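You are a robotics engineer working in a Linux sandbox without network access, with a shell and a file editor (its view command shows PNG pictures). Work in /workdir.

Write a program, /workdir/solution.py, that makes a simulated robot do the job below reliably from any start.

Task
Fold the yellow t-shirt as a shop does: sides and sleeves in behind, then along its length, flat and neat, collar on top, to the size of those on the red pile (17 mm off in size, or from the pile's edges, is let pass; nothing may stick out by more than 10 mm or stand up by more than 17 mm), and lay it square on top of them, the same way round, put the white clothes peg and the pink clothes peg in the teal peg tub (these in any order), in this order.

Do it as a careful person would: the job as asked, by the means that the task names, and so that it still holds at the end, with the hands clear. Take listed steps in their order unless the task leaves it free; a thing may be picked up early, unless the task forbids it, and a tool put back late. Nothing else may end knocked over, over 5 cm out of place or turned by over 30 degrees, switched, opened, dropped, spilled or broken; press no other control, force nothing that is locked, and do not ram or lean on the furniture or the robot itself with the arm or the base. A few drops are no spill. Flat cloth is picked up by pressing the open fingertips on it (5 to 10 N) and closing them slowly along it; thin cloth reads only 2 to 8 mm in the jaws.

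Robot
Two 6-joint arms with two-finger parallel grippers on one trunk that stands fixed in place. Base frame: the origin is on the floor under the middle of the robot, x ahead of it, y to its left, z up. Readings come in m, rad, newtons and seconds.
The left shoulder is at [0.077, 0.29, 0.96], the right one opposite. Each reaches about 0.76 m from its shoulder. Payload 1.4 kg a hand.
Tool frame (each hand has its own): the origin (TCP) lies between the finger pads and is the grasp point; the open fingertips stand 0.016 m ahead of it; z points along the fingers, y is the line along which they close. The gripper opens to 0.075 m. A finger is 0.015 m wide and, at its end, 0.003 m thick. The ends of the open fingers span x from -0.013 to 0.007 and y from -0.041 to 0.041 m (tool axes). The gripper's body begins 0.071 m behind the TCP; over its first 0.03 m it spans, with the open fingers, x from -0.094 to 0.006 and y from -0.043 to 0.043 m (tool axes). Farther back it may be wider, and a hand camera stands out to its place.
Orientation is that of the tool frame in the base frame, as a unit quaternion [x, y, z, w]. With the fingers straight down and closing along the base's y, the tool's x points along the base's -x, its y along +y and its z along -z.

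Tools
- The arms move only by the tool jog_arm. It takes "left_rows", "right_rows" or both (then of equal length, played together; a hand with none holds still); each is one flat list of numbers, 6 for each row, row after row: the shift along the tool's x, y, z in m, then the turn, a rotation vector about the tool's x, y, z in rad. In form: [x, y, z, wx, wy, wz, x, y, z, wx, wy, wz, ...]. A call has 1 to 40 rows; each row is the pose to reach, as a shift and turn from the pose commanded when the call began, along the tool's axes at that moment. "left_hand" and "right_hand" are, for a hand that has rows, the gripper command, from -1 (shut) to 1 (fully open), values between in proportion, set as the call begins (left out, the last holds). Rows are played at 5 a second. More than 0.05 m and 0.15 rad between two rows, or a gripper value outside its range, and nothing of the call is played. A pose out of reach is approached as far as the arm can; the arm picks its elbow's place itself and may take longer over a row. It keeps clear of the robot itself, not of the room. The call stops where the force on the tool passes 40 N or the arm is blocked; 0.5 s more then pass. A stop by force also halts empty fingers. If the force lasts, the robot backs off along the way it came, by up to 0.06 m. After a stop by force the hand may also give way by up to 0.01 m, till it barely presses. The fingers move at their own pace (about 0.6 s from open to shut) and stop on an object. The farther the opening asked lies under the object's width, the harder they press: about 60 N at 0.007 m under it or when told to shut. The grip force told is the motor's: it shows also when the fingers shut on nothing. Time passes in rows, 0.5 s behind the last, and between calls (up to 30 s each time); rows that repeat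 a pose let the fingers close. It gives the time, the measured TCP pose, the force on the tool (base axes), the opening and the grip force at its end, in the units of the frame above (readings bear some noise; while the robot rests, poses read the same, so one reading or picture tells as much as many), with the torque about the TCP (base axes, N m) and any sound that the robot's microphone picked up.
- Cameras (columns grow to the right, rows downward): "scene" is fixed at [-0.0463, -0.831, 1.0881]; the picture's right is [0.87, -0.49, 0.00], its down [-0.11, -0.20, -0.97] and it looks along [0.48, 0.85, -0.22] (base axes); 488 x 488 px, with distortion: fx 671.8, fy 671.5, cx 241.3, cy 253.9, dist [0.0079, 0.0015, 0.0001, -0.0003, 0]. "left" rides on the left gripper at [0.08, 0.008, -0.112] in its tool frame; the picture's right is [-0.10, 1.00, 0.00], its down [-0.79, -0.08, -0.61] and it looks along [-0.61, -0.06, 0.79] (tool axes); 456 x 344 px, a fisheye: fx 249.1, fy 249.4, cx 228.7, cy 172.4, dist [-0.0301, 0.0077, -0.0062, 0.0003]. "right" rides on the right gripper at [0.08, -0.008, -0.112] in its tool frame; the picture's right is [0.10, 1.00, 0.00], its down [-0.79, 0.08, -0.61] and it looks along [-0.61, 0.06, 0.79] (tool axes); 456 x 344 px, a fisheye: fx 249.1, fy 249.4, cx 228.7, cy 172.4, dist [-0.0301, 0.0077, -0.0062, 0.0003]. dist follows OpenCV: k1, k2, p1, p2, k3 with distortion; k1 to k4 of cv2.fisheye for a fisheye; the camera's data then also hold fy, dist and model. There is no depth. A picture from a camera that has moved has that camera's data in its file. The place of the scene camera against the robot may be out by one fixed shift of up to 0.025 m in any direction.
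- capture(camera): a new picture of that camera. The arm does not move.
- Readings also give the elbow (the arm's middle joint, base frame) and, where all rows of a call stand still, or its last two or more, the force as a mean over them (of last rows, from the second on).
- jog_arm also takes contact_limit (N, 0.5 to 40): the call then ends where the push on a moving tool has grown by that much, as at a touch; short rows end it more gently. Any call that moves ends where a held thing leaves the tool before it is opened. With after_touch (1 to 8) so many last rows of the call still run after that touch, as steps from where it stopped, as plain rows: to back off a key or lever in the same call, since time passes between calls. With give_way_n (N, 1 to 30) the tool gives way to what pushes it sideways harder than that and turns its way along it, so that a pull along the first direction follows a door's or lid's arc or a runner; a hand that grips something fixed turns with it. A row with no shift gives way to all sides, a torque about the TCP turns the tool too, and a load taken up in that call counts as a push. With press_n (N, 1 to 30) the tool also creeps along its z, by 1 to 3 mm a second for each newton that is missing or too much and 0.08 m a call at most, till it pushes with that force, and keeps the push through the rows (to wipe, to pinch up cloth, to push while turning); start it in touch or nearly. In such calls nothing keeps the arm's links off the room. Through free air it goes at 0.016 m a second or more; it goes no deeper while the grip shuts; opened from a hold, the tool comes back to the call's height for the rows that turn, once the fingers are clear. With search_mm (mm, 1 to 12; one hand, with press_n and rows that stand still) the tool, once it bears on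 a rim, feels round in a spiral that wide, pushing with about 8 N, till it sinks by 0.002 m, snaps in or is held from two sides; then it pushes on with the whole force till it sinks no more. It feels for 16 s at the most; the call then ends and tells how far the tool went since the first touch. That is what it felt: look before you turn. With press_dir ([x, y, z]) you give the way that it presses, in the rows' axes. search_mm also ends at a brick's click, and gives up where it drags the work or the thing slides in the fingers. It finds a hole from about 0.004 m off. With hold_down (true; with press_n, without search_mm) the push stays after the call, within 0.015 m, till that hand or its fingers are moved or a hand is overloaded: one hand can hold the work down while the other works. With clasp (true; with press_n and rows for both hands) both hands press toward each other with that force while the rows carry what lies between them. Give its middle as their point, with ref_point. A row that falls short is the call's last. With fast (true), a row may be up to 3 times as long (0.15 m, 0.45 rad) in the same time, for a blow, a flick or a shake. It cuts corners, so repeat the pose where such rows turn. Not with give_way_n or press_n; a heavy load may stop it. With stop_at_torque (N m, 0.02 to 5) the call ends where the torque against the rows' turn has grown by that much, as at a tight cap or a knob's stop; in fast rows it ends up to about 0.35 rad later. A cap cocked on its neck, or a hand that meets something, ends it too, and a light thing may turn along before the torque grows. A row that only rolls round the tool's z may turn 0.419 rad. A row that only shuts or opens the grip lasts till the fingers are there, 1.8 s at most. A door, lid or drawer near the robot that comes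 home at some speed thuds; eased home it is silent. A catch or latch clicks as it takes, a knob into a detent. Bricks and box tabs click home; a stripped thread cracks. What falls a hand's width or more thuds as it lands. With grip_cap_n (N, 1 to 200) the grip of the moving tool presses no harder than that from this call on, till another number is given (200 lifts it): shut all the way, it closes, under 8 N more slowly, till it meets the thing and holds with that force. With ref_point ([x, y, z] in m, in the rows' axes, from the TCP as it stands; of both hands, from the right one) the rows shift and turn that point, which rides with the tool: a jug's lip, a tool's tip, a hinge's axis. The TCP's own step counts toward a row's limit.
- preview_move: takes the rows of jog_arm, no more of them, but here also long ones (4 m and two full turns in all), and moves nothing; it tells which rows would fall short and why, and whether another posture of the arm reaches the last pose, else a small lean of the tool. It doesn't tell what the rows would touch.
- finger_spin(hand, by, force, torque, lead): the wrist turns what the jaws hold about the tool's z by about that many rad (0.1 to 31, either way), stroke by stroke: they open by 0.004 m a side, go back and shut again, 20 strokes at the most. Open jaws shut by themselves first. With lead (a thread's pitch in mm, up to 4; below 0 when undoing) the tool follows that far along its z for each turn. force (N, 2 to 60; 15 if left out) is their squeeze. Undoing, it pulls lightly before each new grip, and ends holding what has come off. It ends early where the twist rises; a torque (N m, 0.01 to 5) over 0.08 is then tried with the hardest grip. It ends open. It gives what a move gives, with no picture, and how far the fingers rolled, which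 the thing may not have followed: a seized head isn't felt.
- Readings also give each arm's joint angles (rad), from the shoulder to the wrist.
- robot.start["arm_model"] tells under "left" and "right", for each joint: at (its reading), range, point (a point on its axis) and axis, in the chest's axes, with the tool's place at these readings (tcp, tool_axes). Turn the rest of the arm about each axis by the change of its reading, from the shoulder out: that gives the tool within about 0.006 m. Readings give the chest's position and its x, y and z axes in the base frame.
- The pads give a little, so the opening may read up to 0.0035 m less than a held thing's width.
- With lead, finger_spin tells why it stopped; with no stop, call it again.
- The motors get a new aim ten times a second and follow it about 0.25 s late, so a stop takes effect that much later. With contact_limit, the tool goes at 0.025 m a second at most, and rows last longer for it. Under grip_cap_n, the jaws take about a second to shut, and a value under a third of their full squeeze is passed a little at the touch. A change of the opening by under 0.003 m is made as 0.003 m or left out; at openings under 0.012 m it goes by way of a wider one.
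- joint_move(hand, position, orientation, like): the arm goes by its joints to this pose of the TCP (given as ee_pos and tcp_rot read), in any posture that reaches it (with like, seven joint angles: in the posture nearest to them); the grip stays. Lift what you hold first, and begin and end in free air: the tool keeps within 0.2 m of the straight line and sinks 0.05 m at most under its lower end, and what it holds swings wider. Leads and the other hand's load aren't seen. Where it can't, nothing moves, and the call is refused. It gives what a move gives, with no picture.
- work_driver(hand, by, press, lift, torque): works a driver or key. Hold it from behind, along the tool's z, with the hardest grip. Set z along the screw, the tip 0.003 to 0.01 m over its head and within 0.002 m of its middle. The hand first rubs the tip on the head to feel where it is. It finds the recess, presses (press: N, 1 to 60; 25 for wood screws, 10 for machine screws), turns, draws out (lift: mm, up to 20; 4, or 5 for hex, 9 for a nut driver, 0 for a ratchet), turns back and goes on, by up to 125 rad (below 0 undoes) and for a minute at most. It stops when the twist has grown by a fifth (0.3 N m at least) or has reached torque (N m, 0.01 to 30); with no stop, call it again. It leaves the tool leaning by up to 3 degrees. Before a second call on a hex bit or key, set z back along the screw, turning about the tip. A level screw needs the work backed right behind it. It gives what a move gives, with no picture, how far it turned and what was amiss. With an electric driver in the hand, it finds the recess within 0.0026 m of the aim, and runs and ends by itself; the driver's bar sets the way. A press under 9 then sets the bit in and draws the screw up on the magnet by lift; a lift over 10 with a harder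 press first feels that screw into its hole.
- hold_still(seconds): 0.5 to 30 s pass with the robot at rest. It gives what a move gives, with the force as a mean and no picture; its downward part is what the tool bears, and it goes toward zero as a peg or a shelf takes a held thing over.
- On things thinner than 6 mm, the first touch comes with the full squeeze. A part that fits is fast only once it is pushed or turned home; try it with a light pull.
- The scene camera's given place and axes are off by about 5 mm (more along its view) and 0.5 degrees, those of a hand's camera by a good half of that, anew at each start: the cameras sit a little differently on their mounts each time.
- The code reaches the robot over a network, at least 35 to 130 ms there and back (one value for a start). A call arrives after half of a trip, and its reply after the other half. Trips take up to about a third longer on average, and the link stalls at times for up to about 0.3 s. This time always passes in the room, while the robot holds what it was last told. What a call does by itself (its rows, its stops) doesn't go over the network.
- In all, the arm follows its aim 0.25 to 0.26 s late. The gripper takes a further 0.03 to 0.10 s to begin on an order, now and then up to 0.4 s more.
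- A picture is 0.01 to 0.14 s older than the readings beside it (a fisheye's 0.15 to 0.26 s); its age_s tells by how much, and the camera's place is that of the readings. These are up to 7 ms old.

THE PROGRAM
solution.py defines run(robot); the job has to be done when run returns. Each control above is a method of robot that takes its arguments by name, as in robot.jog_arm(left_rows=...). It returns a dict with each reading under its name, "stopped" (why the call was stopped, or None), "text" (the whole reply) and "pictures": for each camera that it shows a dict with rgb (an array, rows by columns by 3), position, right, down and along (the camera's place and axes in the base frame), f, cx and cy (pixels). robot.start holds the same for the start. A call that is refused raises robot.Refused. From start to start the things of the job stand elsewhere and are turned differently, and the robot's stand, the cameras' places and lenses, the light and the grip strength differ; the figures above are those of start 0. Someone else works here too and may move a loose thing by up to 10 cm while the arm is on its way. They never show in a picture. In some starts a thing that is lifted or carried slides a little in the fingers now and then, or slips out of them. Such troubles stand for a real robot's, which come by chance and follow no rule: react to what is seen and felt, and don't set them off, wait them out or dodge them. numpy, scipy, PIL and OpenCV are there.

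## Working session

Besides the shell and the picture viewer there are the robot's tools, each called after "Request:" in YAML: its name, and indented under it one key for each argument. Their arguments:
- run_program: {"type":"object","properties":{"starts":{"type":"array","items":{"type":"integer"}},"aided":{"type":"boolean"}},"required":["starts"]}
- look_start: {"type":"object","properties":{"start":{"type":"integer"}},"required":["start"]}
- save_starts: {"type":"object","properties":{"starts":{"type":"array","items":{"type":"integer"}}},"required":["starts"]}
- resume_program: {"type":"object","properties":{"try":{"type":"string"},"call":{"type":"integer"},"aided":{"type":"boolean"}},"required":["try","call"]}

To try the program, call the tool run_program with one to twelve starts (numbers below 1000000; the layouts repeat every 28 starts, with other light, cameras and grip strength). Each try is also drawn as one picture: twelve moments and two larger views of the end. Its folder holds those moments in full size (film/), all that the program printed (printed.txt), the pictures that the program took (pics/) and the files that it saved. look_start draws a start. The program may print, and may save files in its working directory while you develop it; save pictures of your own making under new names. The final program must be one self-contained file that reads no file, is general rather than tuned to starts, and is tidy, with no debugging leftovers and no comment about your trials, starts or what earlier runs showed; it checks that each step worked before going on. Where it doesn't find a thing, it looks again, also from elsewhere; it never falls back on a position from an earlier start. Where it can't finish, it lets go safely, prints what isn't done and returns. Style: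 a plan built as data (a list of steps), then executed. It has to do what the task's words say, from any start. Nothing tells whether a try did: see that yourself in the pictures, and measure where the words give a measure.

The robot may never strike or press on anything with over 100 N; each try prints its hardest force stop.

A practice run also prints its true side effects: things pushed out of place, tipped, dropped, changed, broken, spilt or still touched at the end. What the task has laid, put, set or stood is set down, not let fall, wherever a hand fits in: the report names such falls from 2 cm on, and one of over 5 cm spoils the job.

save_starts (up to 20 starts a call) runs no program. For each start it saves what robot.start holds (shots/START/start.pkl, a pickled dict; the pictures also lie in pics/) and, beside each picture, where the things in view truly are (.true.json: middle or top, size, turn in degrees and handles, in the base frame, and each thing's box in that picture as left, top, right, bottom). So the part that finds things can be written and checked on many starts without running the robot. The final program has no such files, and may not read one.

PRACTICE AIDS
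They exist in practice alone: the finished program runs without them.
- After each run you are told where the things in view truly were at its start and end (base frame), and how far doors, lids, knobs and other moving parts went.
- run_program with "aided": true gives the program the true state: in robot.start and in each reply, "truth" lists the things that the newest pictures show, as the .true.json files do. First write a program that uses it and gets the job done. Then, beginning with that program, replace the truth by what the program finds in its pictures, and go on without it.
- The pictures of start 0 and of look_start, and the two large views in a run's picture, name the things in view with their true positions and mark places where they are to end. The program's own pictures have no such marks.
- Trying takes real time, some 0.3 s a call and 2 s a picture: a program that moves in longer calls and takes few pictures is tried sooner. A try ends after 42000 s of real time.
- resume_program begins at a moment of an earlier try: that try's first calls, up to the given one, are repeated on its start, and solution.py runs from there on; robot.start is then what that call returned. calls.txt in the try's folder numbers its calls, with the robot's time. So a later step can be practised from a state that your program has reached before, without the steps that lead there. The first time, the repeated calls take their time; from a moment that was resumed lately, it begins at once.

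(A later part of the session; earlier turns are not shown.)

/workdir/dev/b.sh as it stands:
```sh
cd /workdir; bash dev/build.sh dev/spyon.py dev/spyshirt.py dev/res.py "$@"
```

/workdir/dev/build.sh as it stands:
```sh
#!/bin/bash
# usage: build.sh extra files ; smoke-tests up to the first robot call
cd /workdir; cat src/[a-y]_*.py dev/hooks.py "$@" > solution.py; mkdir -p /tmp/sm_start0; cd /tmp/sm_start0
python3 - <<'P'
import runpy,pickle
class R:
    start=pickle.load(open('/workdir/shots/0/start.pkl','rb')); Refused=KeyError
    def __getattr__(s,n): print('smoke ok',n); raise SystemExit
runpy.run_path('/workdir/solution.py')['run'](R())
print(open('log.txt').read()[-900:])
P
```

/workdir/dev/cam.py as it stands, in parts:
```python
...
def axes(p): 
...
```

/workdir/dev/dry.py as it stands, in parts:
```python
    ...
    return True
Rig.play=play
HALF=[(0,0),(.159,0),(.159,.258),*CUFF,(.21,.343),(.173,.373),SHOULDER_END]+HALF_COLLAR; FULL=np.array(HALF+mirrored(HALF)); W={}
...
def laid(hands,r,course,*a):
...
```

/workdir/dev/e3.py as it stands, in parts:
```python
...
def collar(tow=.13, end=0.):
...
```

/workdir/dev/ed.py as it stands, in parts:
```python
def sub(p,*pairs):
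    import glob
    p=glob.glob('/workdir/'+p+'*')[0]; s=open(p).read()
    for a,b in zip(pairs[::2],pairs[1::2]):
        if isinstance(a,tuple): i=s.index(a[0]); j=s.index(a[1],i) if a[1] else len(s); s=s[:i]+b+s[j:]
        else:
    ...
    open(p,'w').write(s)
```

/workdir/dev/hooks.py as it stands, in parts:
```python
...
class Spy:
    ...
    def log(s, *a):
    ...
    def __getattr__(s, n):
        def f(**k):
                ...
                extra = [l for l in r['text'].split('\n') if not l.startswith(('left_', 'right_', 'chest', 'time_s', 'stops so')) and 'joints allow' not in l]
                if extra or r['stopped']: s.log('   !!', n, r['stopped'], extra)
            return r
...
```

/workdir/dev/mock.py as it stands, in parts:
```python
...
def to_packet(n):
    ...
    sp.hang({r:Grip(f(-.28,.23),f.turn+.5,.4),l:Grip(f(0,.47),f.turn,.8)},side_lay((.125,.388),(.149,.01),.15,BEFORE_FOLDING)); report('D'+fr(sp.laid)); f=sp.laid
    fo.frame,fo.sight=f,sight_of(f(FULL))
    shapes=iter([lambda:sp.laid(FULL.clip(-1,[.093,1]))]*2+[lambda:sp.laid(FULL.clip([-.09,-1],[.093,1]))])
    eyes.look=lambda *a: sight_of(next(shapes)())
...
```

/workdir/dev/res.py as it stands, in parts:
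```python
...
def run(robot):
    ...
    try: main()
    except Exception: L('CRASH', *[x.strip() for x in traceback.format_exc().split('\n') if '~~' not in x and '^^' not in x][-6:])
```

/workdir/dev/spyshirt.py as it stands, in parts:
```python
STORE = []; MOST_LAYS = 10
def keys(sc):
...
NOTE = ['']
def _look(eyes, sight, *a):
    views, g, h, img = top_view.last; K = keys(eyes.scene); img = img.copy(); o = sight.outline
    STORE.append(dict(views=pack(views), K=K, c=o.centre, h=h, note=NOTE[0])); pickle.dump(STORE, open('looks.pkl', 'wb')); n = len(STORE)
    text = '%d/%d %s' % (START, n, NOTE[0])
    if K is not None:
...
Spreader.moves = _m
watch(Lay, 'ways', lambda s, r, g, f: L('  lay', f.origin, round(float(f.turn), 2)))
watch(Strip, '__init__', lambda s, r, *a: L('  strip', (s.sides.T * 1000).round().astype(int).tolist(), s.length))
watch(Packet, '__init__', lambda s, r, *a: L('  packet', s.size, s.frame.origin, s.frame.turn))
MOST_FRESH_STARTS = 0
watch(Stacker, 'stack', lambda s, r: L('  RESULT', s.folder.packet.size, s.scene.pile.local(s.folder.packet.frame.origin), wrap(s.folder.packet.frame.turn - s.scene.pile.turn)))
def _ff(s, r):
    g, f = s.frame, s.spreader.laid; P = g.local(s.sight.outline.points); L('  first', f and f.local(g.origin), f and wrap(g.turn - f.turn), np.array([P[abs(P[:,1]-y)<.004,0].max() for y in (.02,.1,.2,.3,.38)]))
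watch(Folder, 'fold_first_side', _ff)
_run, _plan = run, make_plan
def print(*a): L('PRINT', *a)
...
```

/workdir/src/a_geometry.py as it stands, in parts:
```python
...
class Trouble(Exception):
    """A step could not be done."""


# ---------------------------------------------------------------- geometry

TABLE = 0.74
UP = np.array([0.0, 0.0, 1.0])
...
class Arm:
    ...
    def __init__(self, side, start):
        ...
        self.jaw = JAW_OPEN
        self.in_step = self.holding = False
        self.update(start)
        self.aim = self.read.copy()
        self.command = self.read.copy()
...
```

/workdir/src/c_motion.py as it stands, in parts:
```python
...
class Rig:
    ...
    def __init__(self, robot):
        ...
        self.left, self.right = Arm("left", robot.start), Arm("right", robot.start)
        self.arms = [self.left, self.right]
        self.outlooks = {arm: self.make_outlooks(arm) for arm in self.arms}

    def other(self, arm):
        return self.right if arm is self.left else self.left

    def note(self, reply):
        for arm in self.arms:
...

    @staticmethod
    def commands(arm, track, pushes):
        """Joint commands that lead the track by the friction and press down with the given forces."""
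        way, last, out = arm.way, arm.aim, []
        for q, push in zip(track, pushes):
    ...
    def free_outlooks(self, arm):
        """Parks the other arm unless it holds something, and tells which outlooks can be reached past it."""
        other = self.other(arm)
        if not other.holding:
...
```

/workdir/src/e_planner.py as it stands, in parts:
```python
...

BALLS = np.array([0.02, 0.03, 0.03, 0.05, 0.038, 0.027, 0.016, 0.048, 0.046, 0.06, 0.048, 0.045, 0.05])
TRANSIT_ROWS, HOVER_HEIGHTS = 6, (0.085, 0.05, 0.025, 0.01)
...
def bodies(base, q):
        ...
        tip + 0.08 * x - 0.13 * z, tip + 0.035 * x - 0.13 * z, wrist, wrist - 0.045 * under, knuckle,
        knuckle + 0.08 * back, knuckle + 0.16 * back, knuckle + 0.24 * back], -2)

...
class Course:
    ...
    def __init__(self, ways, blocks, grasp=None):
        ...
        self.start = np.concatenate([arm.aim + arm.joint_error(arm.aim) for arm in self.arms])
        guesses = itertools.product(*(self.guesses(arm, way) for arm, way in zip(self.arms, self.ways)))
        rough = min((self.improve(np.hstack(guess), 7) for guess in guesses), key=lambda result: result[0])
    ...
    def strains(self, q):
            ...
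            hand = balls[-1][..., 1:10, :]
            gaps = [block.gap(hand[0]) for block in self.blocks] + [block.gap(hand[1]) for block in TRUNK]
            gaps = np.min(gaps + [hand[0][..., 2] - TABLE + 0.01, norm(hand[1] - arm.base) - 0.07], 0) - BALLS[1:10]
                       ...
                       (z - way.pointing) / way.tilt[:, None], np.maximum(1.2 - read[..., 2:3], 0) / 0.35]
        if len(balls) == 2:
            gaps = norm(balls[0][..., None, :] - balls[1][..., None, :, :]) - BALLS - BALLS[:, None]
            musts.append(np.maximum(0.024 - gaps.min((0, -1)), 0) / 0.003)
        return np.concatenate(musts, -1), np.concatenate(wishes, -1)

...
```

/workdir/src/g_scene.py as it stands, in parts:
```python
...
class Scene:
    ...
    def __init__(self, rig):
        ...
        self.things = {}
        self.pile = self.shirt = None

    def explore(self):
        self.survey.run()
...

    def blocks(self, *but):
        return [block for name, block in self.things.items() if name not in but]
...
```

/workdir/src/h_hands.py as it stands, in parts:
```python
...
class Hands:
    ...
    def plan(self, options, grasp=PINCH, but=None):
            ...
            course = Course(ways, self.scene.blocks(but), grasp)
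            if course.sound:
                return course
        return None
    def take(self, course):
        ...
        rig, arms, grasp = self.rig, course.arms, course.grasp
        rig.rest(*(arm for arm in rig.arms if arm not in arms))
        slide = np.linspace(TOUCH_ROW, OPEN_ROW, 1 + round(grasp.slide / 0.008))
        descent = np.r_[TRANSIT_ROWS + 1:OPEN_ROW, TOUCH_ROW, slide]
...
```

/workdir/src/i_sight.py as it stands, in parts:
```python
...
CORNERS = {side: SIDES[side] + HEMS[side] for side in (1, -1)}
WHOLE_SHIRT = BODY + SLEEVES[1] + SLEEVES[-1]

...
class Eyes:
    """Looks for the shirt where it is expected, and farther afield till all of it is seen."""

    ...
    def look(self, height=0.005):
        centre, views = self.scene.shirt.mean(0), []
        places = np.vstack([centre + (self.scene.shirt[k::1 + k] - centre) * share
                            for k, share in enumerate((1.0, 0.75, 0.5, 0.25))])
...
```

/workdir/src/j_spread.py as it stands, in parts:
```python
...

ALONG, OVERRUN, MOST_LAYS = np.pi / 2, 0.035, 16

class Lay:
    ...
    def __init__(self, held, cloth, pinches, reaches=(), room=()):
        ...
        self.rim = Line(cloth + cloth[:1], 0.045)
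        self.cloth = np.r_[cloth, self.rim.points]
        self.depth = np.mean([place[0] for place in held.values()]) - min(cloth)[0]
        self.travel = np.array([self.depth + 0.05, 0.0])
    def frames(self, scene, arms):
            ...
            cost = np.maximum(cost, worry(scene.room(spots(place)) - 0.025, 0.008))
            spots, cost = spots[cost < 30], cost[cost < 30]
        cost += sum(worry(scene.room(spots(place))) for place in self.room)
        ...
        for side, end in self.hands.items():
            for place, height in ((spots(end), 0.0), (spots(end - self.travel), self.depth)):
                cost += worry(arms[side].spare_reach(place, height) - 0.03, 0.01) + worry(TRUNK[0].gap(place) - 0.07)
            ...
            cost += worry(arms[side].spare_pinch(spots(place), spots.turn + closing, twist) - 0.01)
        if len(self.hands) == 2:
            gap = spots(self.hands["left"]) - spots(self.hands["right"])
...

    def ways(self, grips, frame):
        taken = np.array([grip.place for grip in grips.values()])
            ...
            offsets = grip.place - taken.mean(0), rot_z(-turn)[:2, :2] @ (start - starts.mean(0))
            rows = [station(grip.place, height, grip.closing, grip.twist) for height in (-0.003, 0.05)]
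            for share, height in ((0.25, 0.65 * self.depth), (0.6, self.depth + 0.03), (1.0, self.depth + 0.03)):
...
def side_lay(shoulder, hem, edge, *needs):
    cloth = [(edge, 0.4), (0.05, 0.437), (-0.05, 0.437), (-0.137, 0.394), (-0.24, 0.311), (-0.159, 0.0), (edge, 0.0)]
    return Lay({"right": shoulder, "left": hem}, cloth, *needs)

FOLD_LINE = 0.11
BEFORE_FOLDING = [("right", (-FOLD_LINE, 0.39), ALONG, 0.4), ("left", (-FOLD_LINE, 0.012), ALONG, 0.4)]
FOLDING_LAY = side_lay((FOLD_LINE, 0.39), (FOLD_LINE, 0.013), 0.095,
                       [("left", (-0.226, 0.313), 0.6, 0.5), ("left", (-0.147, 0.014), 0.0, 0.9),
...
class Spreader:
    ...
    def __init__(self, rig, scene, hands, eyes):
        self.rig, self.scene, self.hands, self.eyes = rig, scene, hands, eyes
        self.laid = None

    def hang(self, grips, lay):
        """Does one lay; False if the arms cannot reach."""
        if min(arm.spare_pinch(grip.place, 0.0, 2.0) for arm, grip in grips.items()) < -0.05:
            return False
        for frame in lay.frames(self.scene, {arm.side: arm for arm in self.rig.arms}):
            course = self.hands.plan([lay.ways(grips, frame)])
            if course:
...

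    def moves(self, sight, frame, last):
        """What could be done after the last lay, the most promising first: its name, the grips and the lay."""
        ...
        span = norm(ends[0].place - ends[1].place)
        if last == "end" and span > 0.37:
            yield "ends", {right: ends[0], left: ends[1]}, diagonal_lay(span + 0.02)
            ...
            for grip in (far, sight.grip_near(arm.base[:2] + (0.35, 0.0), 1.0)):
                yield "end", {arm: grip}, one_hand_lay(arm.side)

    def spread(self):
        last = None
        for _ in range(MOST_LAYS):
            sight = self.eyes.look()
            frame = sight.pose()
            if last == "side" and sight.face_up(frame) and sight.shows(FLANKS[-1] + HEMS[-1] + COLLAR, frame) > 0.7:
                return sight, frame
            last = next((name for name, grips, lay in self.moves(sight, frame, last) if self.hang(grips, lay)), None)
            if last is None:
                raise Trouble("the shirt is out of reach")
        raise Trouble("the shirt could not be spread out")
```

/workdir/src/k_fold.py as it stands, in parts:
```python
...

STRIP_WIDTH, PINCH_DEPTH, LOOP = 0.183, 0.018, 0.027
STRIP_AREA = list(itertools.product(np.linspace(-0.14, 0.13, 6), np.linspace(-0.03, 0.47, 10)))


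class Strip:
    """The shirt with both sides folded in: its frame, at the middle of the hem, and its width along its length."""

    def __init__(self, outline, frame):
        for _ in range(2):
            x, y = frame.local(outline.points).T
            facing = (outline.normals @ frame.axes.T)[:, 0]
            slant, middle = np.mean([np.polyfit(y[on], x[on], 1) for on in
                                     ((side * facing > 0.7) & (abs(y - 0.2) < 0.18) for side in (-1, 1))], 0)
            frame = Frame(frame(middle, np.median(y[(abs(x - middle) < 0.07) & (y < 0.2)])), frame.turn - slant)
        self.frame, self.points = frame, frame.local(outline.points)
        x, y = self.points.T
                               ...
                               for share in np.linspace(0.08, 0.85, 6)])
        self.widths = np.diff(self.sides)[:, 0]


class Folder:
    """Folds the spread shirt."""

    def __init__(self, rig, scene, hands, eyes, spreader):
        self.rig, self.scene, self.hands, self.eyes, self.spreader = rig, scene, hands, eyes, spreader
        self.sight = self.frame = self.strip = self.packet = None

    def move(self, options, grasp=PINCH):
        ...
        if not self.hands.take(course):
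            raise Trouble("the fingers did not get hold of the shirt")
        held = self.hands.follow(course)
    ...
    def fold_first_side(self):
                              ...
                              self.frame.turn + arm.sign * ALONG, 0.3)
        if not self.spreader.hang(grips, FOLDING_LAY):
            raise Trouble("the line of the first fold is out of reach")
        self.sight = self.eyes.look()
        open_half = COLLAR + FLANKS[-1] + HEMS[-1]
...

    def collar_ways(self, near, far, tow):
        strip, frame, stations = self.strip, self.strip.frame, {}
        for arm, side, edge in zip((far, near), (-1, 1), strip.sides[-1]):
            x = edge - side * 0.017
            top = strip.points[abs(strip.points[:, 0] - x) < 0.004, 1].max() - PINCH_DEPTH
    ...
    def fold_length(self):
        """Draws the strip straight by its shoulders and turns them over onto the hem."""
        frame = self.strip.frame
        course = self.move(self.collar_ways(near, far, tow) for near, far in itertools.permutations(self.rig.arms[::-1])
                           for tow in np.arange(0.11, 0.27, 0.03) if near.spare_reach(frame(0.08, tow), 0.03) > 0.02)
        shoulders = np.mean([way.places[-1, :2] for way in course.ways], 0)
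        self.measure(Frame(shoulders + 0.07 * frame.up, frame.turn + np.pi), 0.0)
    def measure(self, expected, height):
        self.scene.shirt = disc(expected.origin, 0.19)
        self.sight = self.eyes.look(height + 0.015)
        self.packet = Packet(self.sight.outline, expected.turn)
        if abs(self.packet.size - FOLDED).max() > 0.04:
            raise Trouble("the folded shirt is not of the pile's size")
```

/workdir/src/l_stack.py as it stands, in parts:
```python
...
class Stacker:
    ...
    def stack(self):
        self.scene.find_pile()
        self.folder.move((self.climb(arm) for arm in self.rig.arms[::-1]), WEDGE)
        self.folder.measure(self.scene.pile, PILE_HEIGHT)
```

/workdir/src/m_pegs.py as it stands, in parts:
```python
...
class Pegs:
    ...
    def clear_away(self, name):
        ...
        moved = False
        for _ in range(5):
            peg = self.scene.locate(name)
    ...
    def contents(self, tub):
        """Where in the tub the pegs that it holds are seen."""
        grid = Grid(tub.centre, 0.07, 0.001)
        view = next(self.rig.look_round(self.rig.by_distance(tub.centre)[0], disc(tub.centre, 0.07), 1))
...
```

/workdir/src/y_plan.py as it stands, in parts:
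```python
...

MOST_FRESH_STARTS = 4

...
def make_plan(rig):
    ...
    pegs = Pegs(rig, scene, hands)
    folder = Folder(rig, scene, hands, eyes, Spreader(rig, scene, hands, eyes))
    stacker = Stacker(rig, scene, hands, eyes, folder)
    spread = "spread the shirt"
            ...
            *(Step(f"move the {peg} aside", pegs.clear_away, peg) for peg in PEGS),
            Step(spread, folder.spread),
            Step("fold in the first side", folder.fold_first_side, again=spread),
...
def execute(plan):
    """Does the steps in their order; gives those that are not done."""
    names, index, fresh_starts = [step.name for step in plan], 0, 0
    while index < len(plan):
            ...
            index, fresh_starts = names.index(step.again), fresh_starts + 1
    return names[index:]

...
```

```bash
cd /workdir && cat > /tmp/ed1.py <<'P'
exec(open('dev/ed.py').read())
sub('src/e',
 "0.048, 0.045, 0.05])","0.048, 0.045, 0.05, 0.04, 0.04, 0.04])",
 "knuckle + 0.24 * back], -2)","knuckle + 0.24 * back,\n        *(base + share * (elbow - base) for share in (0.25, 0.5, 0.75))], -2)",
 "        guesses = itertools.product(","        self.idle = [bodies(arm.partner.base, arm.partner.rest_joints())[3] for arm in self.arms]\n        guesses = itertools.product(",
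 "+ [block.gap(hand[1]) for block in TRUNK]","+ [block.gap(hand[1]) - 0.02 for block in TRUNK]",
 ("        if len(balls) == 2:","        return np.concatenate(musts"),
 """        one, other = (balls + self.idle)[:2]
        gaps = norm(one[..., None, :] - other[..., None, :, :]) - BALLS - BALLS[:, None]
        musts.append(np.maximum(0.026 - gaps.min((0, -1)), 0) / 0.002)
""")
sub('src/a',"        self.in_step = self.holding = False\n","        self.in_step = self.holding = False\n        self.partner = None\n")
sub('src/c',"        self.arms = [self.left, self.right]\n","        self.arms = self.right.partner, self.left.partner = [self.left, self.right]\n",
 ("    def other(self","    def note"),"",
 "self.other(arm)","arm.partner",
 "    @staticmethod\n    def rows(",'''    def allows(self, tracks):
        """Asks the robot whether it would follow these tracks."""
        self.rest(*(arm for arm in self.arms if arm not in tracks))
        call = {arm.side + "_rows": self.rows(arm, arm.command, track[::-1 - len(track) // 40][::-1])
                for arm, track in tracks.items()}
        try:
            return "would meet" not in self.robot.preview_move(**call)["text"]
        except self.robot.Refused:
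            return True

    @staticmethod
    def rows(''')
sub('src/a','    """A step could not be done."""\n','''    """A step could not be done."""


class Miss(Trouble):
    """The fingers did not get hold; the step can simply be tried again."""
''')
sub('src/h',"            if course.sound:\n","            if course.sound and self.rig.allows(course.tracks):\n",
 "        rig.rest(*(arm for arm in rig.arms if arm not in arms))\n","        self.scene.shirt_views = []\n")
sub('src/g',"        self.pile = self.shirt = None\n","        self.pile = self.shirt = None\n        self.shirt_views = []\n",
 "    def blocks(self",'''    def level(self, places):
        """The height of what lies under all of these places, or None at the pile's edge."""
        gaps = self.things["pile"].gap(np.array(places))
        return 0.0 if gaps.min() > 0.012 else PILE_HEIGHT if gaps.max() < -0.012 else None

    def blocks(self''')
sub('src/i',"        centre, views = self.scene.shirt.mean(0), []\n","        centre, views = self.scene.shirt.mean(0), self.scene.shirt_views\n",
 ("        for _ in range(5):","            grid = Grid"),
 """        for turn in range(5):
            size = norm(places - places.mean(0)).max()
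            if turn or not views:
                views += self.rig.look_at(self.rig.by_distance(places.mean(0))[0], places, 1 + min(int(size / 0.11), 3))
""",
 'till all of it is seen."""','till all of it is seen; views serve till a grasp."""')
sub('src/j',"np.pi / 2, 0.035, 16","np.pi / 2, 0.035, 24",
 "        self.cloth = np.r_[cloth, self.rim.points]\n","        self.cloth = np.r_[cloth, self.rim.points, [np.mean(cloth, 0)]]\n",
 "    def ways(self, grips, frame):","    def ways(self, grips, frame, level):",
 "station(grip.place, height, grip.closing, grip.twist) for height in (-0.003, 0.05)","station(grip.place, level + height, grip.closing, grip.twist) for height in (-0.003, 0.05)",
 "        if min(arm.spare_pinch(grip.place, 0.0, 2.0) for arm, grip in grips.items()) < -0.05:",
 """        level = self.scene.level([grip.place - out * heading(grip.closing) for grip in grips.values()
                                  for out in (0.0, PINCH.opening)])
        if level is None or min(arm.spare_pinch(grip.place, 0.0, 2.0) for arm, grip in grips.items()) < -0.05:""",
 "lay.ways(grips, frame)]","lay.ways(grips, frame, level)]",
 "FOLD_LINE = 0.11\n","FOLD_LINE, HEM_FLAP = 0.108, 0.032\n",
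 '("left", (-FOLD_LINE, 0.012), ALONG, 0.4)]','("left", (HEM_FLAP - HALF_BODY, 0.02), ALONG, 0.4)]',
 "side_lay((FOLD_LINE, 0.39), (FOLD_LINE, 0.013), 0.095,","side_lay((0.112, 0.383), (0.092, 0.022), 0.095,",
 """                yield "end", {arm: grip}, one_hand_lay(arm.side)
""","""                yield "end", {arm: grip}, one_hand_lay(arm.side)
        for arm, share in itertools.product(self.rig.by_distance(sight.outline.centre), (0.0, 0.5)):
            near = sight.grip_near(arm.base[:2], 9.0)
            near.place += (1 - share) * (sight.outline.centre - near.place)
            yield "middle", {arm: near}, one_hand_lay(arm.side)
""")
sub('src/k',("STRIP_WIDTH,","STRIP_AREA ="),"STRIP_WIDTH, HEM_WIDTH, PINCH_DEPTH, LOOP = 0.186, 0.176, 0.027, 0.027\nCORNER_PINCH = Grasp(0.046, 7.0, 0.0018, scoop=0.023)\nOPEN_HALF = COLLAR + FLANKS[-1] + HEMS[-1]\n",
 ("class Strip:","        self.frame, self.points ="),'''class Strip:
    """The shirt with its sides `folded` in: its frame, at the middle of the hem, and its width along its length."""

    def __init__(self, outline, frame, folded):
        for _ in range(2):
            x, y = frame.local(outline.points).T
            facing = (outline.normals @ frame.axes.T)[:, 0] * (abs(y - 0.2) < 0.18)
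            slant, middle = np.mean([np.polyfit(y[side * facing > 0.7], x[side * facing > 0.7] - side * STRIP_WIDTH / 2, 1)
                                     for side in folded], 0)
            frame = Frame(frame(middle, np.median(y[(abs(x - middle) < 0.07) & (y < 0.2)])), frame.turn - slant)
''',
 "        self.widths = np.diff(self.sides)[:, 0]\n",'''        self.widths = np.diff(self.sides)[:, 0]
        self.collar = frame.local(outline.find(COLLAR)[0](HALF_COLLAR[-1]))

    def farthest(self, *outward):
        return self.points[(self.points @ outward).argmax()]
''',
 "self.sight = self.frame = self.strip = self.packet = None","self.frame = self.packet = None",
 'raise Trouble("the fingers did not','raise Miss("the fingers did not',
 ("    def spread(self)","    def collar_ways"),'''    def strip(self, *folded):
        strip = Strip(self.eyes.look(0.008).outline, self.frame, folded)
        self.frame = strip.frame
        return strip

    def fold_first_side(self):
        """Hangs the shirt by the line of the fold and lays it face down, the side on top."""
        sight = self.eyes.look()
        outline, grips = sight.outline, {}
        for arm, pattern, x in zip(self.rig.arms, (CORNERS[-1], COLLAR + SLOPES[-1]), (HEM_FLAP - HALF_BODY, -FOLD_LINE)):
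            frame = outline.refine(pattern, outline.find(OPEN_HALF)[0], 0.02)
            points = frame.local(outline.points)
            edge = (arm.sign * points[abs(points[:, 0] - x) < 0.003, 1]).min()
            grips[arm] = Grip(frame(x, arm.sign * (edge + PINCH_DEPTH)), frame.turn + arm.sign * ALONG, 0.3)
        self.spreader.hang(grips, FOLDING_LAY)
        sight = self.eyes.look()
        self.frame = sight.outline.find(OPEN_HALF)[0]
        if sight.shows(OPEN_HALF, self.frame) < 0.65 or sight.face_up(self.frame):
            raise Trouble("the shirt does not lie flat and face down")
        strip = self.strip(1)
        if max(abs(strip.collar[0]), abs(strip.sides[:3] - (-0.152, 0.093)).max()) > 0.022:
            raise Trouble("the first side is not folded neatly")

    def turn_in(self, held, width, closing, rise, shift):
        """Turns the held point over the second fold, on a low arc."""
        frame, goal = self.frame, np.array([STRIP_WIDTH - 2 * width - LOOP - held[0], held[1] + shift])
        arc = ((0, -0.003, 0.8), (0.03, 0.015, 0.8), (0.3, rise, 0.6), (0.7, rise, 0.3), (1, 0.005 + 0.3 * rise, 0.15))
        stations = [station(frame(held + (goal - held) * share), height, frame.turn + closing * (1 - 2 * share), 0.3,
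                            -share, tilt) for share, height, tilt in arc]
        self.move(ways_through({arm: stations}, 0.02) for arm in self.rig.arms)

    def fold_second_side(self):
        self.turn_in(self.strip(1).farthest(-1.0, -1.0) + (0.024, 0.012), HEM_WIDTH, 0.0, 0.035, 0.0)

    def fold_second_sleeve(self):
        self.turn_in(self.strip(1).farthest(-1.0, 0.1) + (0.027, 0.0), STRIP_WIDTH, 0.6, 0.07, 0.012)
        self.scene.shirt = self.frame(STRIP_AREA)
        if abs(self.strip(-1, 1).widths - STRIP_WIDTH).max() > 0.04:
            raise Trouble("the second side is not folded neatly")

''',
 "    def collar_ways(self, near, far, tow):\n        strip, frame, stations = self.strip, self.strip.frame, {}\n","    @staticmethod\n    def collar_ways(strip, near, far, tow):\n        frame, stations = strip.frame, {}\n",
 "edge - side * 0.017","edge - side * 0.023",
 "        frame = self.strip.frame\n        course = self.move(self.collar_ways(near, far, tow) for near, far in itertools.permutations(self.rig.arms[::-1])\n                           for tow in np.arange(0.11, 0.27, 0.03) if near.spare_reach(frame(0.08, tow), 0.03) > 0.02)\n",
 """        strip, frame = self.strip(-1, 1), self.frame
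        options = (self.collar_ways(strip, near, near.partner, tow) for near in self.rig.arms[::-1]
                   for tow in np.arange(0.11, 0.3, 0.03) if near.spare_reach(frame(0.08, tow), 0.03) > 0.02)
        course = self.move(options, CORNER_PINCH)
""",
 "        self.sight = self.eyes.look(height + 0.015)\n        self.packet = Packet(self.sight.outline, expected.turn)\n","        self.packet = Packet(self.eyes.look(height + 0.015).outline, expected.turn)\n")
sub('src/l',"        self.scene.find_pile()\n","        self.scene.find_pile()\n        self.folder.measure(self.folder.packet.frame, 0.0)\n")
sub('src/y',"MOST_FRESH_STARTS = 4","MOST_FRESH_STARTS, MOST_MISSES = 8, 2",
 "    folder = Folder(rig, scene, hands, eyes, Spreader(rig, scene, hands, eyes))\n","    spreader = Spreader(rig, scene, hands, eyes)\n    folder = Folder(rig, scene, hands, eyes, spreader)\n","folder.spread)","spreader.spread)",
 ("    names, index","    return names"),'''    names, index, fresh_starts, misses = [step.name for step in plan], 0, 0, 0
    while index < len(plan):
        step = plan[index]
        try:
            step.action(*step.arguments)
            index, misses = index + 1, 0
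        except Trouble as trouble:
            print(f"{step.name}: {trouble}")
            if isinstance(trouble, Miss) and misses < MOST_MISSES:
                misses += 1
            elif step.again and fresh_starts < MOST_FRESH_STARTS:
                index, fresh_starts, misses = names.index(step.again), fresh_starts + 1, 0
            else:
                break
''')
sub('src/j',"        self.laid = None\n\n","        self.laid = self.last = None\n\n",
 "    def moves(self, sight, frame, last):","    def moves(self, sight, frame):",'if last == "end"','if self.last == "end"',
 ("    def spread(self):",None),'''    def spread(self):
        for _ in range(MOST_LAYS):
            sight = self.eyes.look()
            frame = sight.pose()
            if self.last == "side" and sight.face_up(frame) and sight.shows(OPEN_HALF, frame) > 0.7:
                return
            self.last = next((name for name, grips, lay in self.moves(sight, frame) if self.hang(grips, lay)), None)
            if self.last is None:
                raise Trouble("the shirt is out of reach")
        raise Trouble("the shirt could not be spread out")


''')
sub('src/k',"OPEN_HALF = COLLAR + FLANKS[-1] + HEMS[-1]\n","",
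 "        self.spreader.hang(grips, FOLDING_LAY)\n","        if not self.spreader.hang(grips, FOLDING_LAY):\n            self.spreader.last = None\n")
sub('src/i',"WHOLE_SHIRT =","OPEN_HALF = COLLAR + FLANKS[-1] + HEMS[-1]\nWHOLE_SHIRT =")
sub('dev/spyshirt',"STORE = []; MOST_LAYS = 10","STORE = []; WALL = 3000","lambda s, r, g, f: L('  lay'","lambda s, r, g, f, *a: L('  lay'",
 "tolist(), s.length))","tolist(), s.length, 'collar', s.collar, 'hem', s.farthest(-1, -1), 'tip', s.farthest(-1, .1), s.frame.origin, s.frame.turn))",
 "MOST_FRESH_STARTS = 0\n","",("def _ff(","_run, _plan"),"",
 "def _look(eyes, sight, *a):\n","def _look(eyes, sight, *a):\n    if STORE and STORE[-1]['views'][0][1] is top_view.last[0][0].rgb: return\n    if time.time() - SPY.t0 > WALL and NOTE[0] in ('end', 'ends', 'side'): raise KeyboardInterrupt\n",
 "    except Exception: L('CRASH'","    except KeyboardInterrupt: L('PRINT wall')\n    except Exception: L('CRASH'")
sub('dev/hooks',"r['stopped'], extra)","[e[:150] for e in extra], *[np.round(r[a + q], 2).tolist() for a in ('left', 'right') if a in (r['stopped'] or '') for q in ('_ft_force', '_joint angles')])\n            elif n == 'preview_move' and 'every' not in r['text']: s.log('   ??', r['text'][:170])")
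P
python3 /tmp/ed1.py && grep -n "\.other(" src/*.py dev/res.py; sed -i "s/fo.frame,fo.sight=f,sight_of(f(FULL))/f0=f/; s/shapes=iter(\[lambda:sp.laid(FULL.clip(-1,\[.093,1\]))\]\*2+\[lambda:sp.laid(FULL.clip(\[-.09,-1\],\[.093,1\]))\])/shapes=iter([lambda:f0(FULL)]+[lambda:sp.laid(FULL.clip(-1,[.093,1]))]*4+[lambda:sp.laid(FULL.clip([-.09,-1],[.093,1]))]*2)/" dev/mock.py && ls dev/scene | tr '\n' ' ' && python3 dev/mock.py 56 57 72 69 67 2
```

```text
0.pkl 1.pkl 11.pkl 12.pkl 13.pkl 14.pkl 15.pkl 16.pkl 17.pkl 18.pkl 19.pkl 2.pkl 20.pkl 21.pkl 22.pkl 24.pkl 25.pkl 26.pkl 29.pkl 3.pkl 32.pkl 38.pkl 4.pkl 40.pkl 48.pkl 5.pkl 52.pkl 54.pkl 56.pkl 57.pkl 59.pkl 6.pkl 60.pkl 62.pkl 64.pkl 66.pkl 67.pkl 68.pkl 69.pkl 72.pkl 76.pkl 8.pkl p0.pk p1.pk p11.pk p12.pk p13.pk p14.pk p16.pk p17.pk p2.pk p20.pk p3.pk p38.pk p4.pk p6.pk p8.pk 
 56: Traceback (most recent call last):
  File "<string>", line 455, in allows
AttributeError: type object '_Robot' has no attribute 'preview_move'

During handling of the above exception, another exception occurred:

Traceback (most recent call last):
  File "/workdir/dev/mock.py", line 42, in <module>
    try: to_packet(n)
         ~~~~~~~~~^^^
  File "/workdir/dev/mock.py", line 28, in to_packet
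    sp.hang({l:Grip(sc.shirt.mean(0),0,1)},one_hand_lay('left')); report('R'+fr(sp.laid)); f=sp.laid
    ~~~~~~~^^^^^^^^^^^^^^^^^^^^^^^^^^^^^^^^^^^^^^^^^^^^^^^^^^^^^
  File "<string>", line 1467, in hang
  File "<string>", line 1220, in plan
  File "<string>", line 456, in allows
AttributeError: type object '_Robot' has no attribute 'Refused'
```

```bash
cd /workdir && sed -i 's/^Rig.play=play/Rig.play=play; Rig.allows=lambda s,t: s.rest(*(a for a in s.arms if a not in t)) or True/' dev/mock.py dev/dry.py && (python3 dev/mock.py 56 57 72 69 67 2 > /tmp/m1.txt & python3 dev/mock.py 59 60 62 64 66 68 76 14 17 > /tmp/m2.txt; wait; cat /tmp/m1.txt /tmp/m2.txt)
```

```text
 56: R(0.38 -0.10 -108) l0 | C(0.71 0.01 5) rl3 | D(0.51 0.40 174) rl4 | F(0.51 0.40 174)  | G l0 l4 | H(0.49 0.22 -6) lr4 | 8s
 57: R(0.38 -0.08 -103) l0 | C(0.70 0.05 9) rl3 | D(0.50 0.44 170) rl2 | F(0.50 0.44 170)  | G l0 l0 | H(0.47 0.26 -10) lr1 | 7s
 72: R(0.42 0.01 -90) l0 | C(0.61 0.11 9) rl0 | D(0.45 0.54 165) rl0 | F(0.35 0.51 179) lr0 | G l0 l0 | H(0.34 0.33 -1) lr3 | 9s
 69: R(0.49 -0.08 -90) l0 | C(0.61 0.04 0) rl0 | D(0.45 0.53 165) rl0 | F(0.40 0.49 174) lr0 | G l0 l0 | H(0.38 0.31 -6) lr1 | 9s
 67: R(0.40 -0.04 -94) l0 | C(0.60 0.18 18) rl1 | D(0.62 0.43 110) rl2 | F(0.30 0.53 -177) lr0 | G l0 l0 | H(0.31 0.32 3) lr!6 lr1 | 8s
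 2: R(0.45 0.08 -71) l0 | C(0.56 0.11 9) rl0 | D(0.59 0.55 128) rl1 | F(0.36 0.61 174) lr0 | G l0 l0 | H(0.33 0.31 -6) lr2 | 8s
 59: R(0.35 -0.21 -112) l0 | C(0.73 -0.11 9) rl0 | D(0.49 0.28 174) rl0 | F(0.41 0.40 179) lr0 | G l0 l0 | H(0.41 0.22 -1) lr1 | 10s
 60: R(0.36 -0.08 -108) l0 | C(0.71 0.00 9) rl4 | D(0.50 0.40 170) rl0 | F(0.50 0.40 170)  | G l1 l0 | H(0.47 0.22 -10) lr1 | 7s
 62: R(0.49 -0.21 -94) l0 | C(0.76 -0.12 9) rl3 | D(0.51 0.26 179) rl0 | F(0.51 0.26 179)  | TROUBLE the shirt is out of reach l0 l!20 r!32 | 7s
 64: R(0.35 -0.06 -108) l0 | C(0.71 0.00 9) rl4 | D(0.50 0.41 170) rl0 | F(0.44 0.46 174) lr1 | G l0 l0 | H(0.42 0.28 -6) lr1 | 9s
 66: R(0.33 -0.12 -112) l0 | C(0.69 -0.05 5) rl0 | D(0.45 0.35 174) rl0 | F(0.39 0.43 179) lr0 | G l0 l0 | H(0.38 0.24 -1) lr1 | 8s
 68: R(0.35 -0.08 -108) l0 | C(0.69 0.06 9) rl3 | D(0.49 0.46 170) rl0 | F(0.49 0.46 170)  | G l0 l0 | H(0.45 0.26 -10) lr1 | 7s
 76: R(0.33 -0.11 -117) l0 | C(0.68 0.04 5) rl1 | D(0.50 0.41 170) rl2 | F(0.46 0.47 170) lr0 | G l0 l0 | H(0.42 0.27 -10) lr0 | 7s
 14: R(0.40 -0.02 -94) l0 | C(0.61 0.19 18) rl4 | D(0.61 0.47 119) rl0 | F(0.30 0.51 -177) lr0 | G l0 l0 | H(0.31 0.33 3) lr2 | 6s
 17: R(0.42 -0.05 -94) l0 | C(0.57 0.09 5) rl0 | D(0.62 0.43 115) rl0 | F(0.31 0.50 -177) lr0 | G l0 l1 | H(0.32 0.32 3) lr1 | 6s
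```

```bash
cd /workdir && cat > /tmp/t3.py <<'P'
__name__='x'; exec(open('/workdir/dev/mock.py').read()); IMS=[]
_h=Spreader.hang
def h(s,g,lay):
    if lay is FOLDING_LAY: print('\n   ',[(x.place.round(3),s.scene.things['pile'].gap(x.place-.036*heading(x.closing)).round(3),a.spare_pinch(x.place,0,2.).round(3)) for a,x in g.items()])
    r=_h(s,g,lay); draw(s.laid(lay.rim.points),(200,200,200)); return r
Spreader.hang=h
for n in (56,57,62,68): to_packet(n); IMS.append(IM)
save('tmp',tile(IMS,4))
P
python3 /tmp/t3.py
```

```text
R(0.38 -0.10 -108) l0 | C(0.71 0.01 5) rl3 | D(0.51 0.40 174) rl4 | 
    [(array([0.637, 0.362]), np.float64(0.424), np.float64(0.07)), (array([0.581, 0.01 ]), np.float64(0.009), np.float64(0.044))]
F(0.51 0.40 174)  | G l0 l4 | H(0.49 0.22 -6) lr4 | R(0.38 -0.08 -103) l0 | C(0.70 0.05 9) rl3 | D(0.50 0.44 170) rl2 | 
    [(array([0.621, 0.389]), np.float64(0.412), np.float64(0.082)), (array([0.537, 0.043]), np.float64(-0.006), np.float64(0.063))]
F(0.50 0.44 170)  | G l0 l0 | H(0.47 0.26 -10) lr1 | R(0.49 -0.21 -94) l0 | C(0.76 -0.12 9) rl3 | D(0.51 0.26 179) rl0 | 
    [(array([0.64 , 0.233]), np.float64(0.43), np.float64(0.066)), (array([ 0.612, -0.121]), np.float64(0.006), np.float64(0.07))]
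F(0.51 0.26 179)  | Traceback (most recent call last):
  File "/tmp/t3.py", line 7, in <module>
    for n in (56,57,62,68): to_packet(n); IMS.append(IM)
                            ~~~~~~~~~^^^
  File "<string>", line 36, in to_packet
  File "<string>", line 1599, in fold_second_sleeve
  File "<string>", line 1593, in turn_in
  File "<string>", line 1554, in move
x.Trouble: the shirt is out of reach
```

View /workdir/pics/tmp.png

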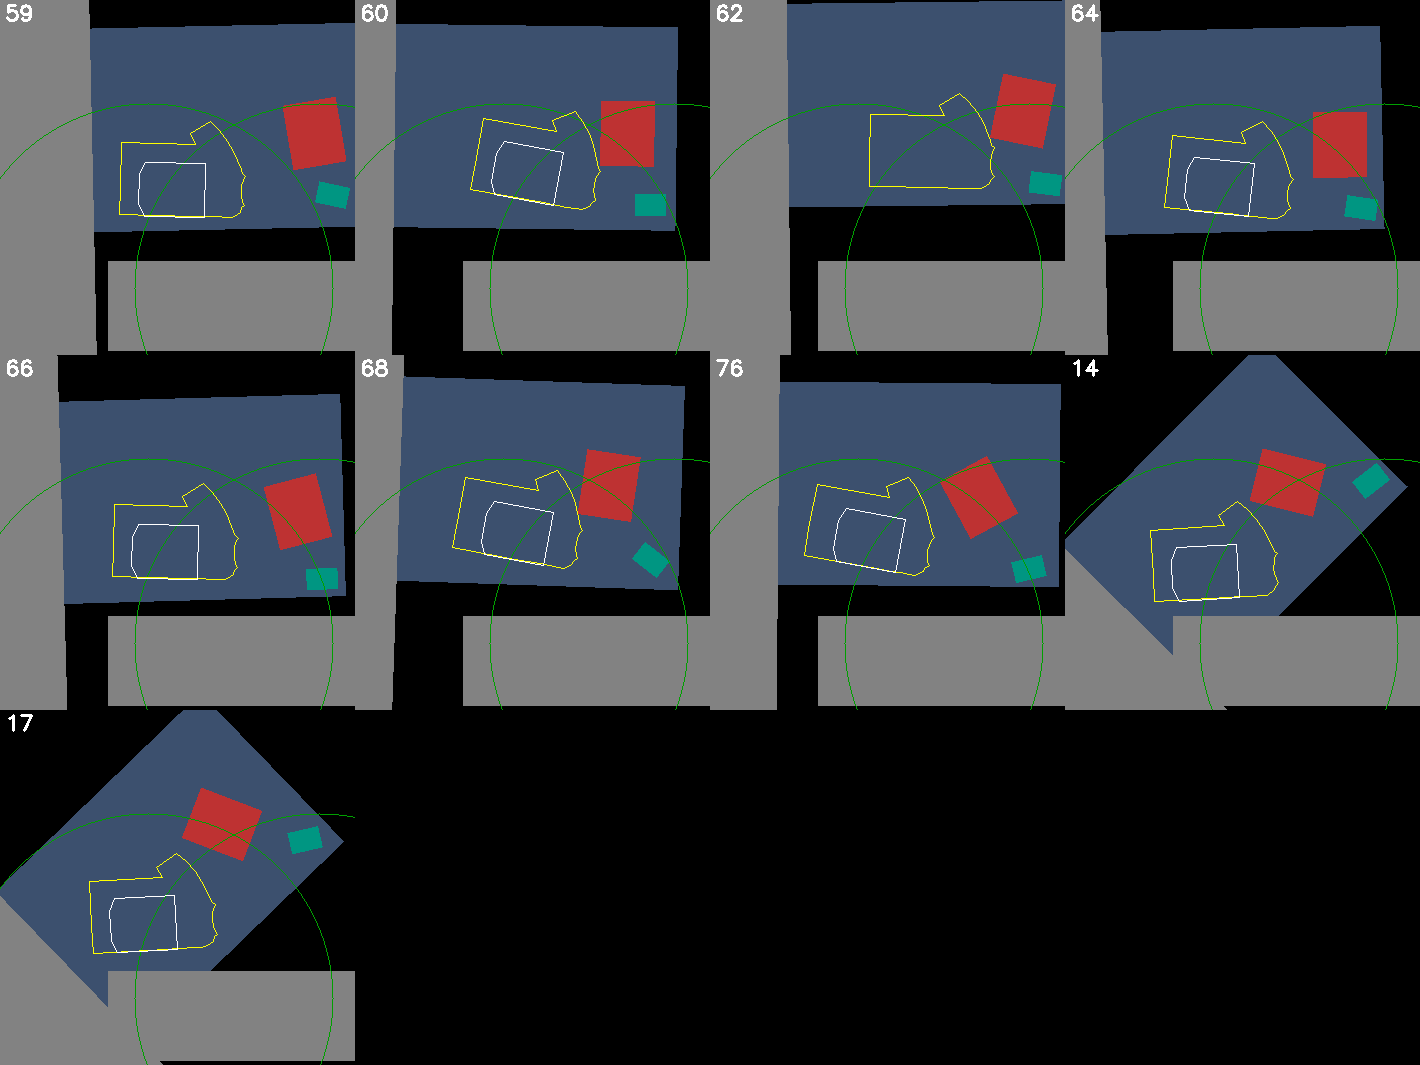

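```bash
cd /workdir && python3 - <<'P'
exec(open('dev/ed.py').read())
sub('src/j',"(0.05, 0.437), (-0.05, 0.437), (-0.137, 0.394),","(0.05, 0.437), (-0.125, 0.437),","spots[cost < 30], cost[cost < 30]","spots[cost < 12], cost[cost < 12]")
P
(python3 dev/mock.py 56 57 72 69 67 2 5 15 18 > /tmp/m1.txt & python3 dev/mock.py 59 60 62 64 66 68 76 14 17 > /tmp/m2.txt; wait; cat /tmp/m1.txt /tmp/m2.txt); bash dev/build.sh dev/spyon.py dev/spyshirt.py; python3 dev/dry.py 3 8
```

```text
 56: R(0.38 -0.10 -108) l0 | C(0.71 0.01 5) rl3 | D(0.78 0.29 92) rl0 | F(0.78 0.29 92)  | TROUBLE the shirt is out of reach l!12 r!84 | 6s
 57: R(0.38 -0.08 -103) l0 | C(0.70 0.05 9) rl3 | D(0.73 0.33 96) rl0 | F(0.44 0.50 174) lr3 | G l0 l0 | H(0.42 0.29 -6) lr1 | 7s
 72: R(0.42 0.01 -90) l0 | C(0.61 0.11 9) rl0 | D(0.45 0.54 165) rl0 | F(0.35 0.51 179) lr0 | G l0 l0 | H(0.34 0.33 -1) lr3 | 7s
 69: R(0.49 -0.08 -90) l0 | C(0.61 0.04 0) rl0 | D(0.45 0.53 165) rl0 | F(0.40 0.49 174) lr0 | G l0 l0 | H(0.38 0.31 -6) lr1 | 8s
 67: R(0.40 -0.04 -94) l0 | C(0.60 0.18 18) rl1 | D(0.62 0.43 110) rl2 | F(0.30 0.53 -177) lr0 | G l0 l0 | H(0.31 0.32 3) lr!6 lr1 | 6s
 2: R(0.45 0.08 -71) l0 | C(0.56 0.11 9) rl0 | D(0.60 0.54 124) rl1 | F(0.38 0.61 174) lr0 | G l0 l0 | H(0.34 0.31 -6) lr2 | 6s
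 5: R(0.50 0.08 -62) l0 | C(0.59 0.18 14) rl1 | D(0.56 0.59 133) rl4 | F(0.46 0.66 156) lr0 | G l0 l0 | TROUBLE the shirt is out of reach rl!140 rl!114 rl!88 rl!63 rl!38 rl!21 | 10s
 15: R(0.40 0.12 -76) l0 | C(0.44 0.14 -7) rl0 | D(0.44 0.14 -7)  | F(0.44 0.14 -7)  | G l0 l0 | TROUBLE the shirt is out of reach lr!234 lr!256 rl!210 rl!234 rl!257 rl!293 | 7s
 18: R(0.46 0.12 -67) l0 | C(0.50 0.21 5) rl0 | D(0.50 0.21 5)  | F(0.50 0.21 5)  | G l0 l0 | TROUBLE the shirt is out of reach rl!260 rl!284 rl!307 rl!342 rl!367 rl!390 | 5s
 59: R(0.35 -0.21 -112) l0 | C(0.73 -0.11 9) rl0 | D(0.49 0.29 174) rl0 | F(0.41 0.40 179) lr0 | G l0 l0 | H(0.41 0.22 -1) lr1 | 8s
 60: R(0.36 -0.08 -108) l0 | C(0.71 0.00 9) rl4 | D(0.50 0.43 170) rl0 | F(0.44 0.46 174) lr1 | G l0 l0 | H(0.42 0.28 -6) lr0 | 7s
 62: R(0.49 -0.21 -94) l0 | C(0.76 -0.12 9) rl3 | D(0.53 0.29 179) rl0 | F(0.46 0.36 179) lr3 | G l0 l1 | H(0.46 0.18 -1) lr0 | 7s
 64: R(0.35 -0.06 -108) l0 | C(0.71 0.00 9) rl4 | D(0.50 0.43 170) rl0 | F(0.44 0.46 174) lr0 | G l0 l0 | H(0.42 0.28 -6) lr1 | 8s
 66: R(0.33 -0.12 -112) l0 | C(0.69 -0.05 5) rl0 | D(0.48 0.38 170) rl0 | F(0.39 0.43 179) lr0 | G l0 l0 | H(0.38 0.24 -1) lr1 | 7s
 68: R(0.35 -0.08 -108) l0 | C(0.69 0.06 9) rl3 | D(0.71 0.39 105) rl0 | F(0.42 0.51 174) lr3 | G l0 l0 | H(0.40 0.30 -6) lr1 | 6s
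 76: R(0.33 -0.11 -117) l0 | C(0.68 0.04 5) rl1 | D(0.50 0.44 170) rl2 | F(0.46 0.47 170) lr0 | G l0 l0 | H(0.42 0.27 -10) lr0 | 6s
 14: R(0.40 -0.02 -94) l0 | C(0.61 0.19 18) rl4 | D(0.61 0.49 119) rl1 | F(0.30 0.51 -177) lr0 | G l0 l0 | H(0.31 0.33 3) lr2 | 5s
 17: R(0.42 -0.05 -94) l0 | C(0.57 0.09 5) rl0 | D(0.41 0.55 170) rl0 | F(0.31 0.50 -177) lr0 | G l0 l1 | H(0.32 0.32 3) lr1 | 5ssmoke ok joint_move
[9|0|c0]   follow True [6.5] [[0.0, -0.0, 1.0]]
[9|0|c0]   open from [6.5]
[9|0|c0] look 9 the_pile 0.043 [0.605, -0.276]
[9|0|c0]   packet [0.189, 0.232] [0.605, -0.276] 4.882
[9|0|c0]   RESULT [0.189, 0.232] [-0.0, 0.0] -0.0018
[9|0|c0] STEP put the white peg in the tub
[9|0|c0] STEP put the pink peg in the tub
[9|0|c0] PRINT Done.
```

```bash
cd /workdir && python3 - <<'P'
exec(open('dev/ed.py').read())
sub('src/j',("            for place, height in ((spots(end)","        if len(self.hands) == 2:"),"""            cost += worry(arms[side].spare_reach(spots(end), 0.0) - 0.03, 0.01)
            cost += worry(arms[side].spare_reach(spots(end - self.travel), self.depth) - 0.02)
            for place in (spots(end), spots(end - self.travel)):
                cost += worry(TRUNK[0].gap(place) - 0.07) + worry(scene.things["others"].gap(place) - 0.06)
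        for side, place, closing, twist in self.pinches:
            cost += worry(arms[side].spare_pinch(spots(place), spots.turn + closing, twist) - 0.01, 0.012)
""")
P
cat > /tmp/t3.py <<'P'
__name__='x'; exec(open('/workdir/dev/mock.py').read()); IMS=[]
_h=Spreader.hang
def h(s,g,lay):
    r=_h(s,g,lay); f=s.laid; A={a.side:a for a in s.rig.arms}
    if r and len(g)==2:
        draw(f(lay.rim.points),(200,200,200) if lay.depth<.33 else (255,0,255)); LOG.append('room%d st%s pi%s'%(1000*s.scene.room(f(lay.cloth)).min(),[int(1000*A[k].spare_reach(f(e-lay.travel),lay.depth+.03)) for k,e in lay.hands.items()],[int(1000*A[k].spare_pinch(f(p),f.turn+c,t)) for k,p,c,t in lay.pinches]))
    return r
Spreader.hang=h
for n in map(int,sys.argv[1:]):
    print('\n',n,end=' ')
    try: to_packet(n)
    except Trouble: report('TROUBLE')
    IMS.append(IM)
save('tmp',tile(IMS,4))
P
python3 /tmp/t3.py 56 57 68 62 67 5 15 18
```

```text
 56 R(0.38 -0.08 -112) l0 | C(0.71 0.01 5) rl3 room37 st[373, 477] pi[20, 32, 8] | D(0.53 0.43 174) rl4 room9 st[-55, -17] pi[21, 53] | F(0.45 0.44 179) lr1 room22 st[-6, 38] pi[11, 88, 120] | G l1 l0 | H(0.44 0.26 -1) lr0 | 
 57 R(0.36 -0.08 -108) l0 | C(0.70 0.05 9) rl3 room35 st[374, 507] pi[25, 30, 45] | D(0.54 0.49 165) rl0 room13 st[-11, -20] pi[17, 39] | F(0.44 0.50 174) lr0 room30 st[13, 47] pi[56, 96, 110] | G l0 l0 | H(0.42 0.29 -6) lr1 | 
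 68 R(0.35 -0.08 -108) l0 | C(0.69 0.06 9) rl3 room25 st[373, 508] pi[20, 32, 52] | D(0.53 0.51 165) rl0 room12 st[-11, -11] pi[7, 44] | F(0.40 0.51 179) lr0 room29 st[0, 70] pi[74, 120, 103] | G l0 l0 | H(0.39 0.30 -1) lr1 | 
 62 R(0.44 -0.21 -103) l0 | C(0.76 -0.12 9) rl3 room40 st[417, 500] pi[116, 61, 21] | D(0.53 0.29 179) rl0 room11 st[-52, -15] pi[52, 57] | F(0.46 0.43 179) lr3 room7 st[-12, 27] pi[-3, 77, 126] | G l0 l1 | H(0.46 0.24 -1) lr0 | 
 67 R(0.40 -0.04 -94) l0 | C(0.60 0.18 18) rl1 room14 st[369, 538] pi[11, 31, 143] | D(0.62 0.43 110) rl2 room36 st[321, 74] pi[96, 19] | F(0.31 0.51 -177) lr0 room60 st[30, 142] pi[142, 195, 136] | G l0 l1 | H(0.32 0.33 3) lr2 | 
 5 R(0.49 0.10 -67) l0 | C(0.59 0.18 14) rl1 room9 st[351, 504] pi[-13, 25, 118] | D(0.56 0.59 133) rl4 room9 st[168, 49] pi[-8, 14] | F(0.36 0.66 179) lr0 room9 st[-63, 51] pi[105, 83, 3] | G l0 l0 | H(0.35 0.33 -1) lr4 | 
 15 R(0.39 0.15 -76) l0 | C(0.44 0.14 -7) rl0 room8 st[283, 405] pi[-61, 82, 119] | D(0.44 0.14 -7)  | F(0.44 0.14 -7)  | G l0 l0 | TROUBLE lr!234 lr!256 rl!210 rl!234 rl!257 rl!293 | 
 18 R(0.48 0.12 -62) l0 | C(0.50 0.21 5) rl0 room9 st[283, 409] pi[-83, -3, 95] | D(0.50 0.21 5)  | F(0.50 0.21 5)  | G l0 l0 | TROUBLE rl!260 rl!284 rl!307 rl!342 rl!367 rl!390 | 
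```

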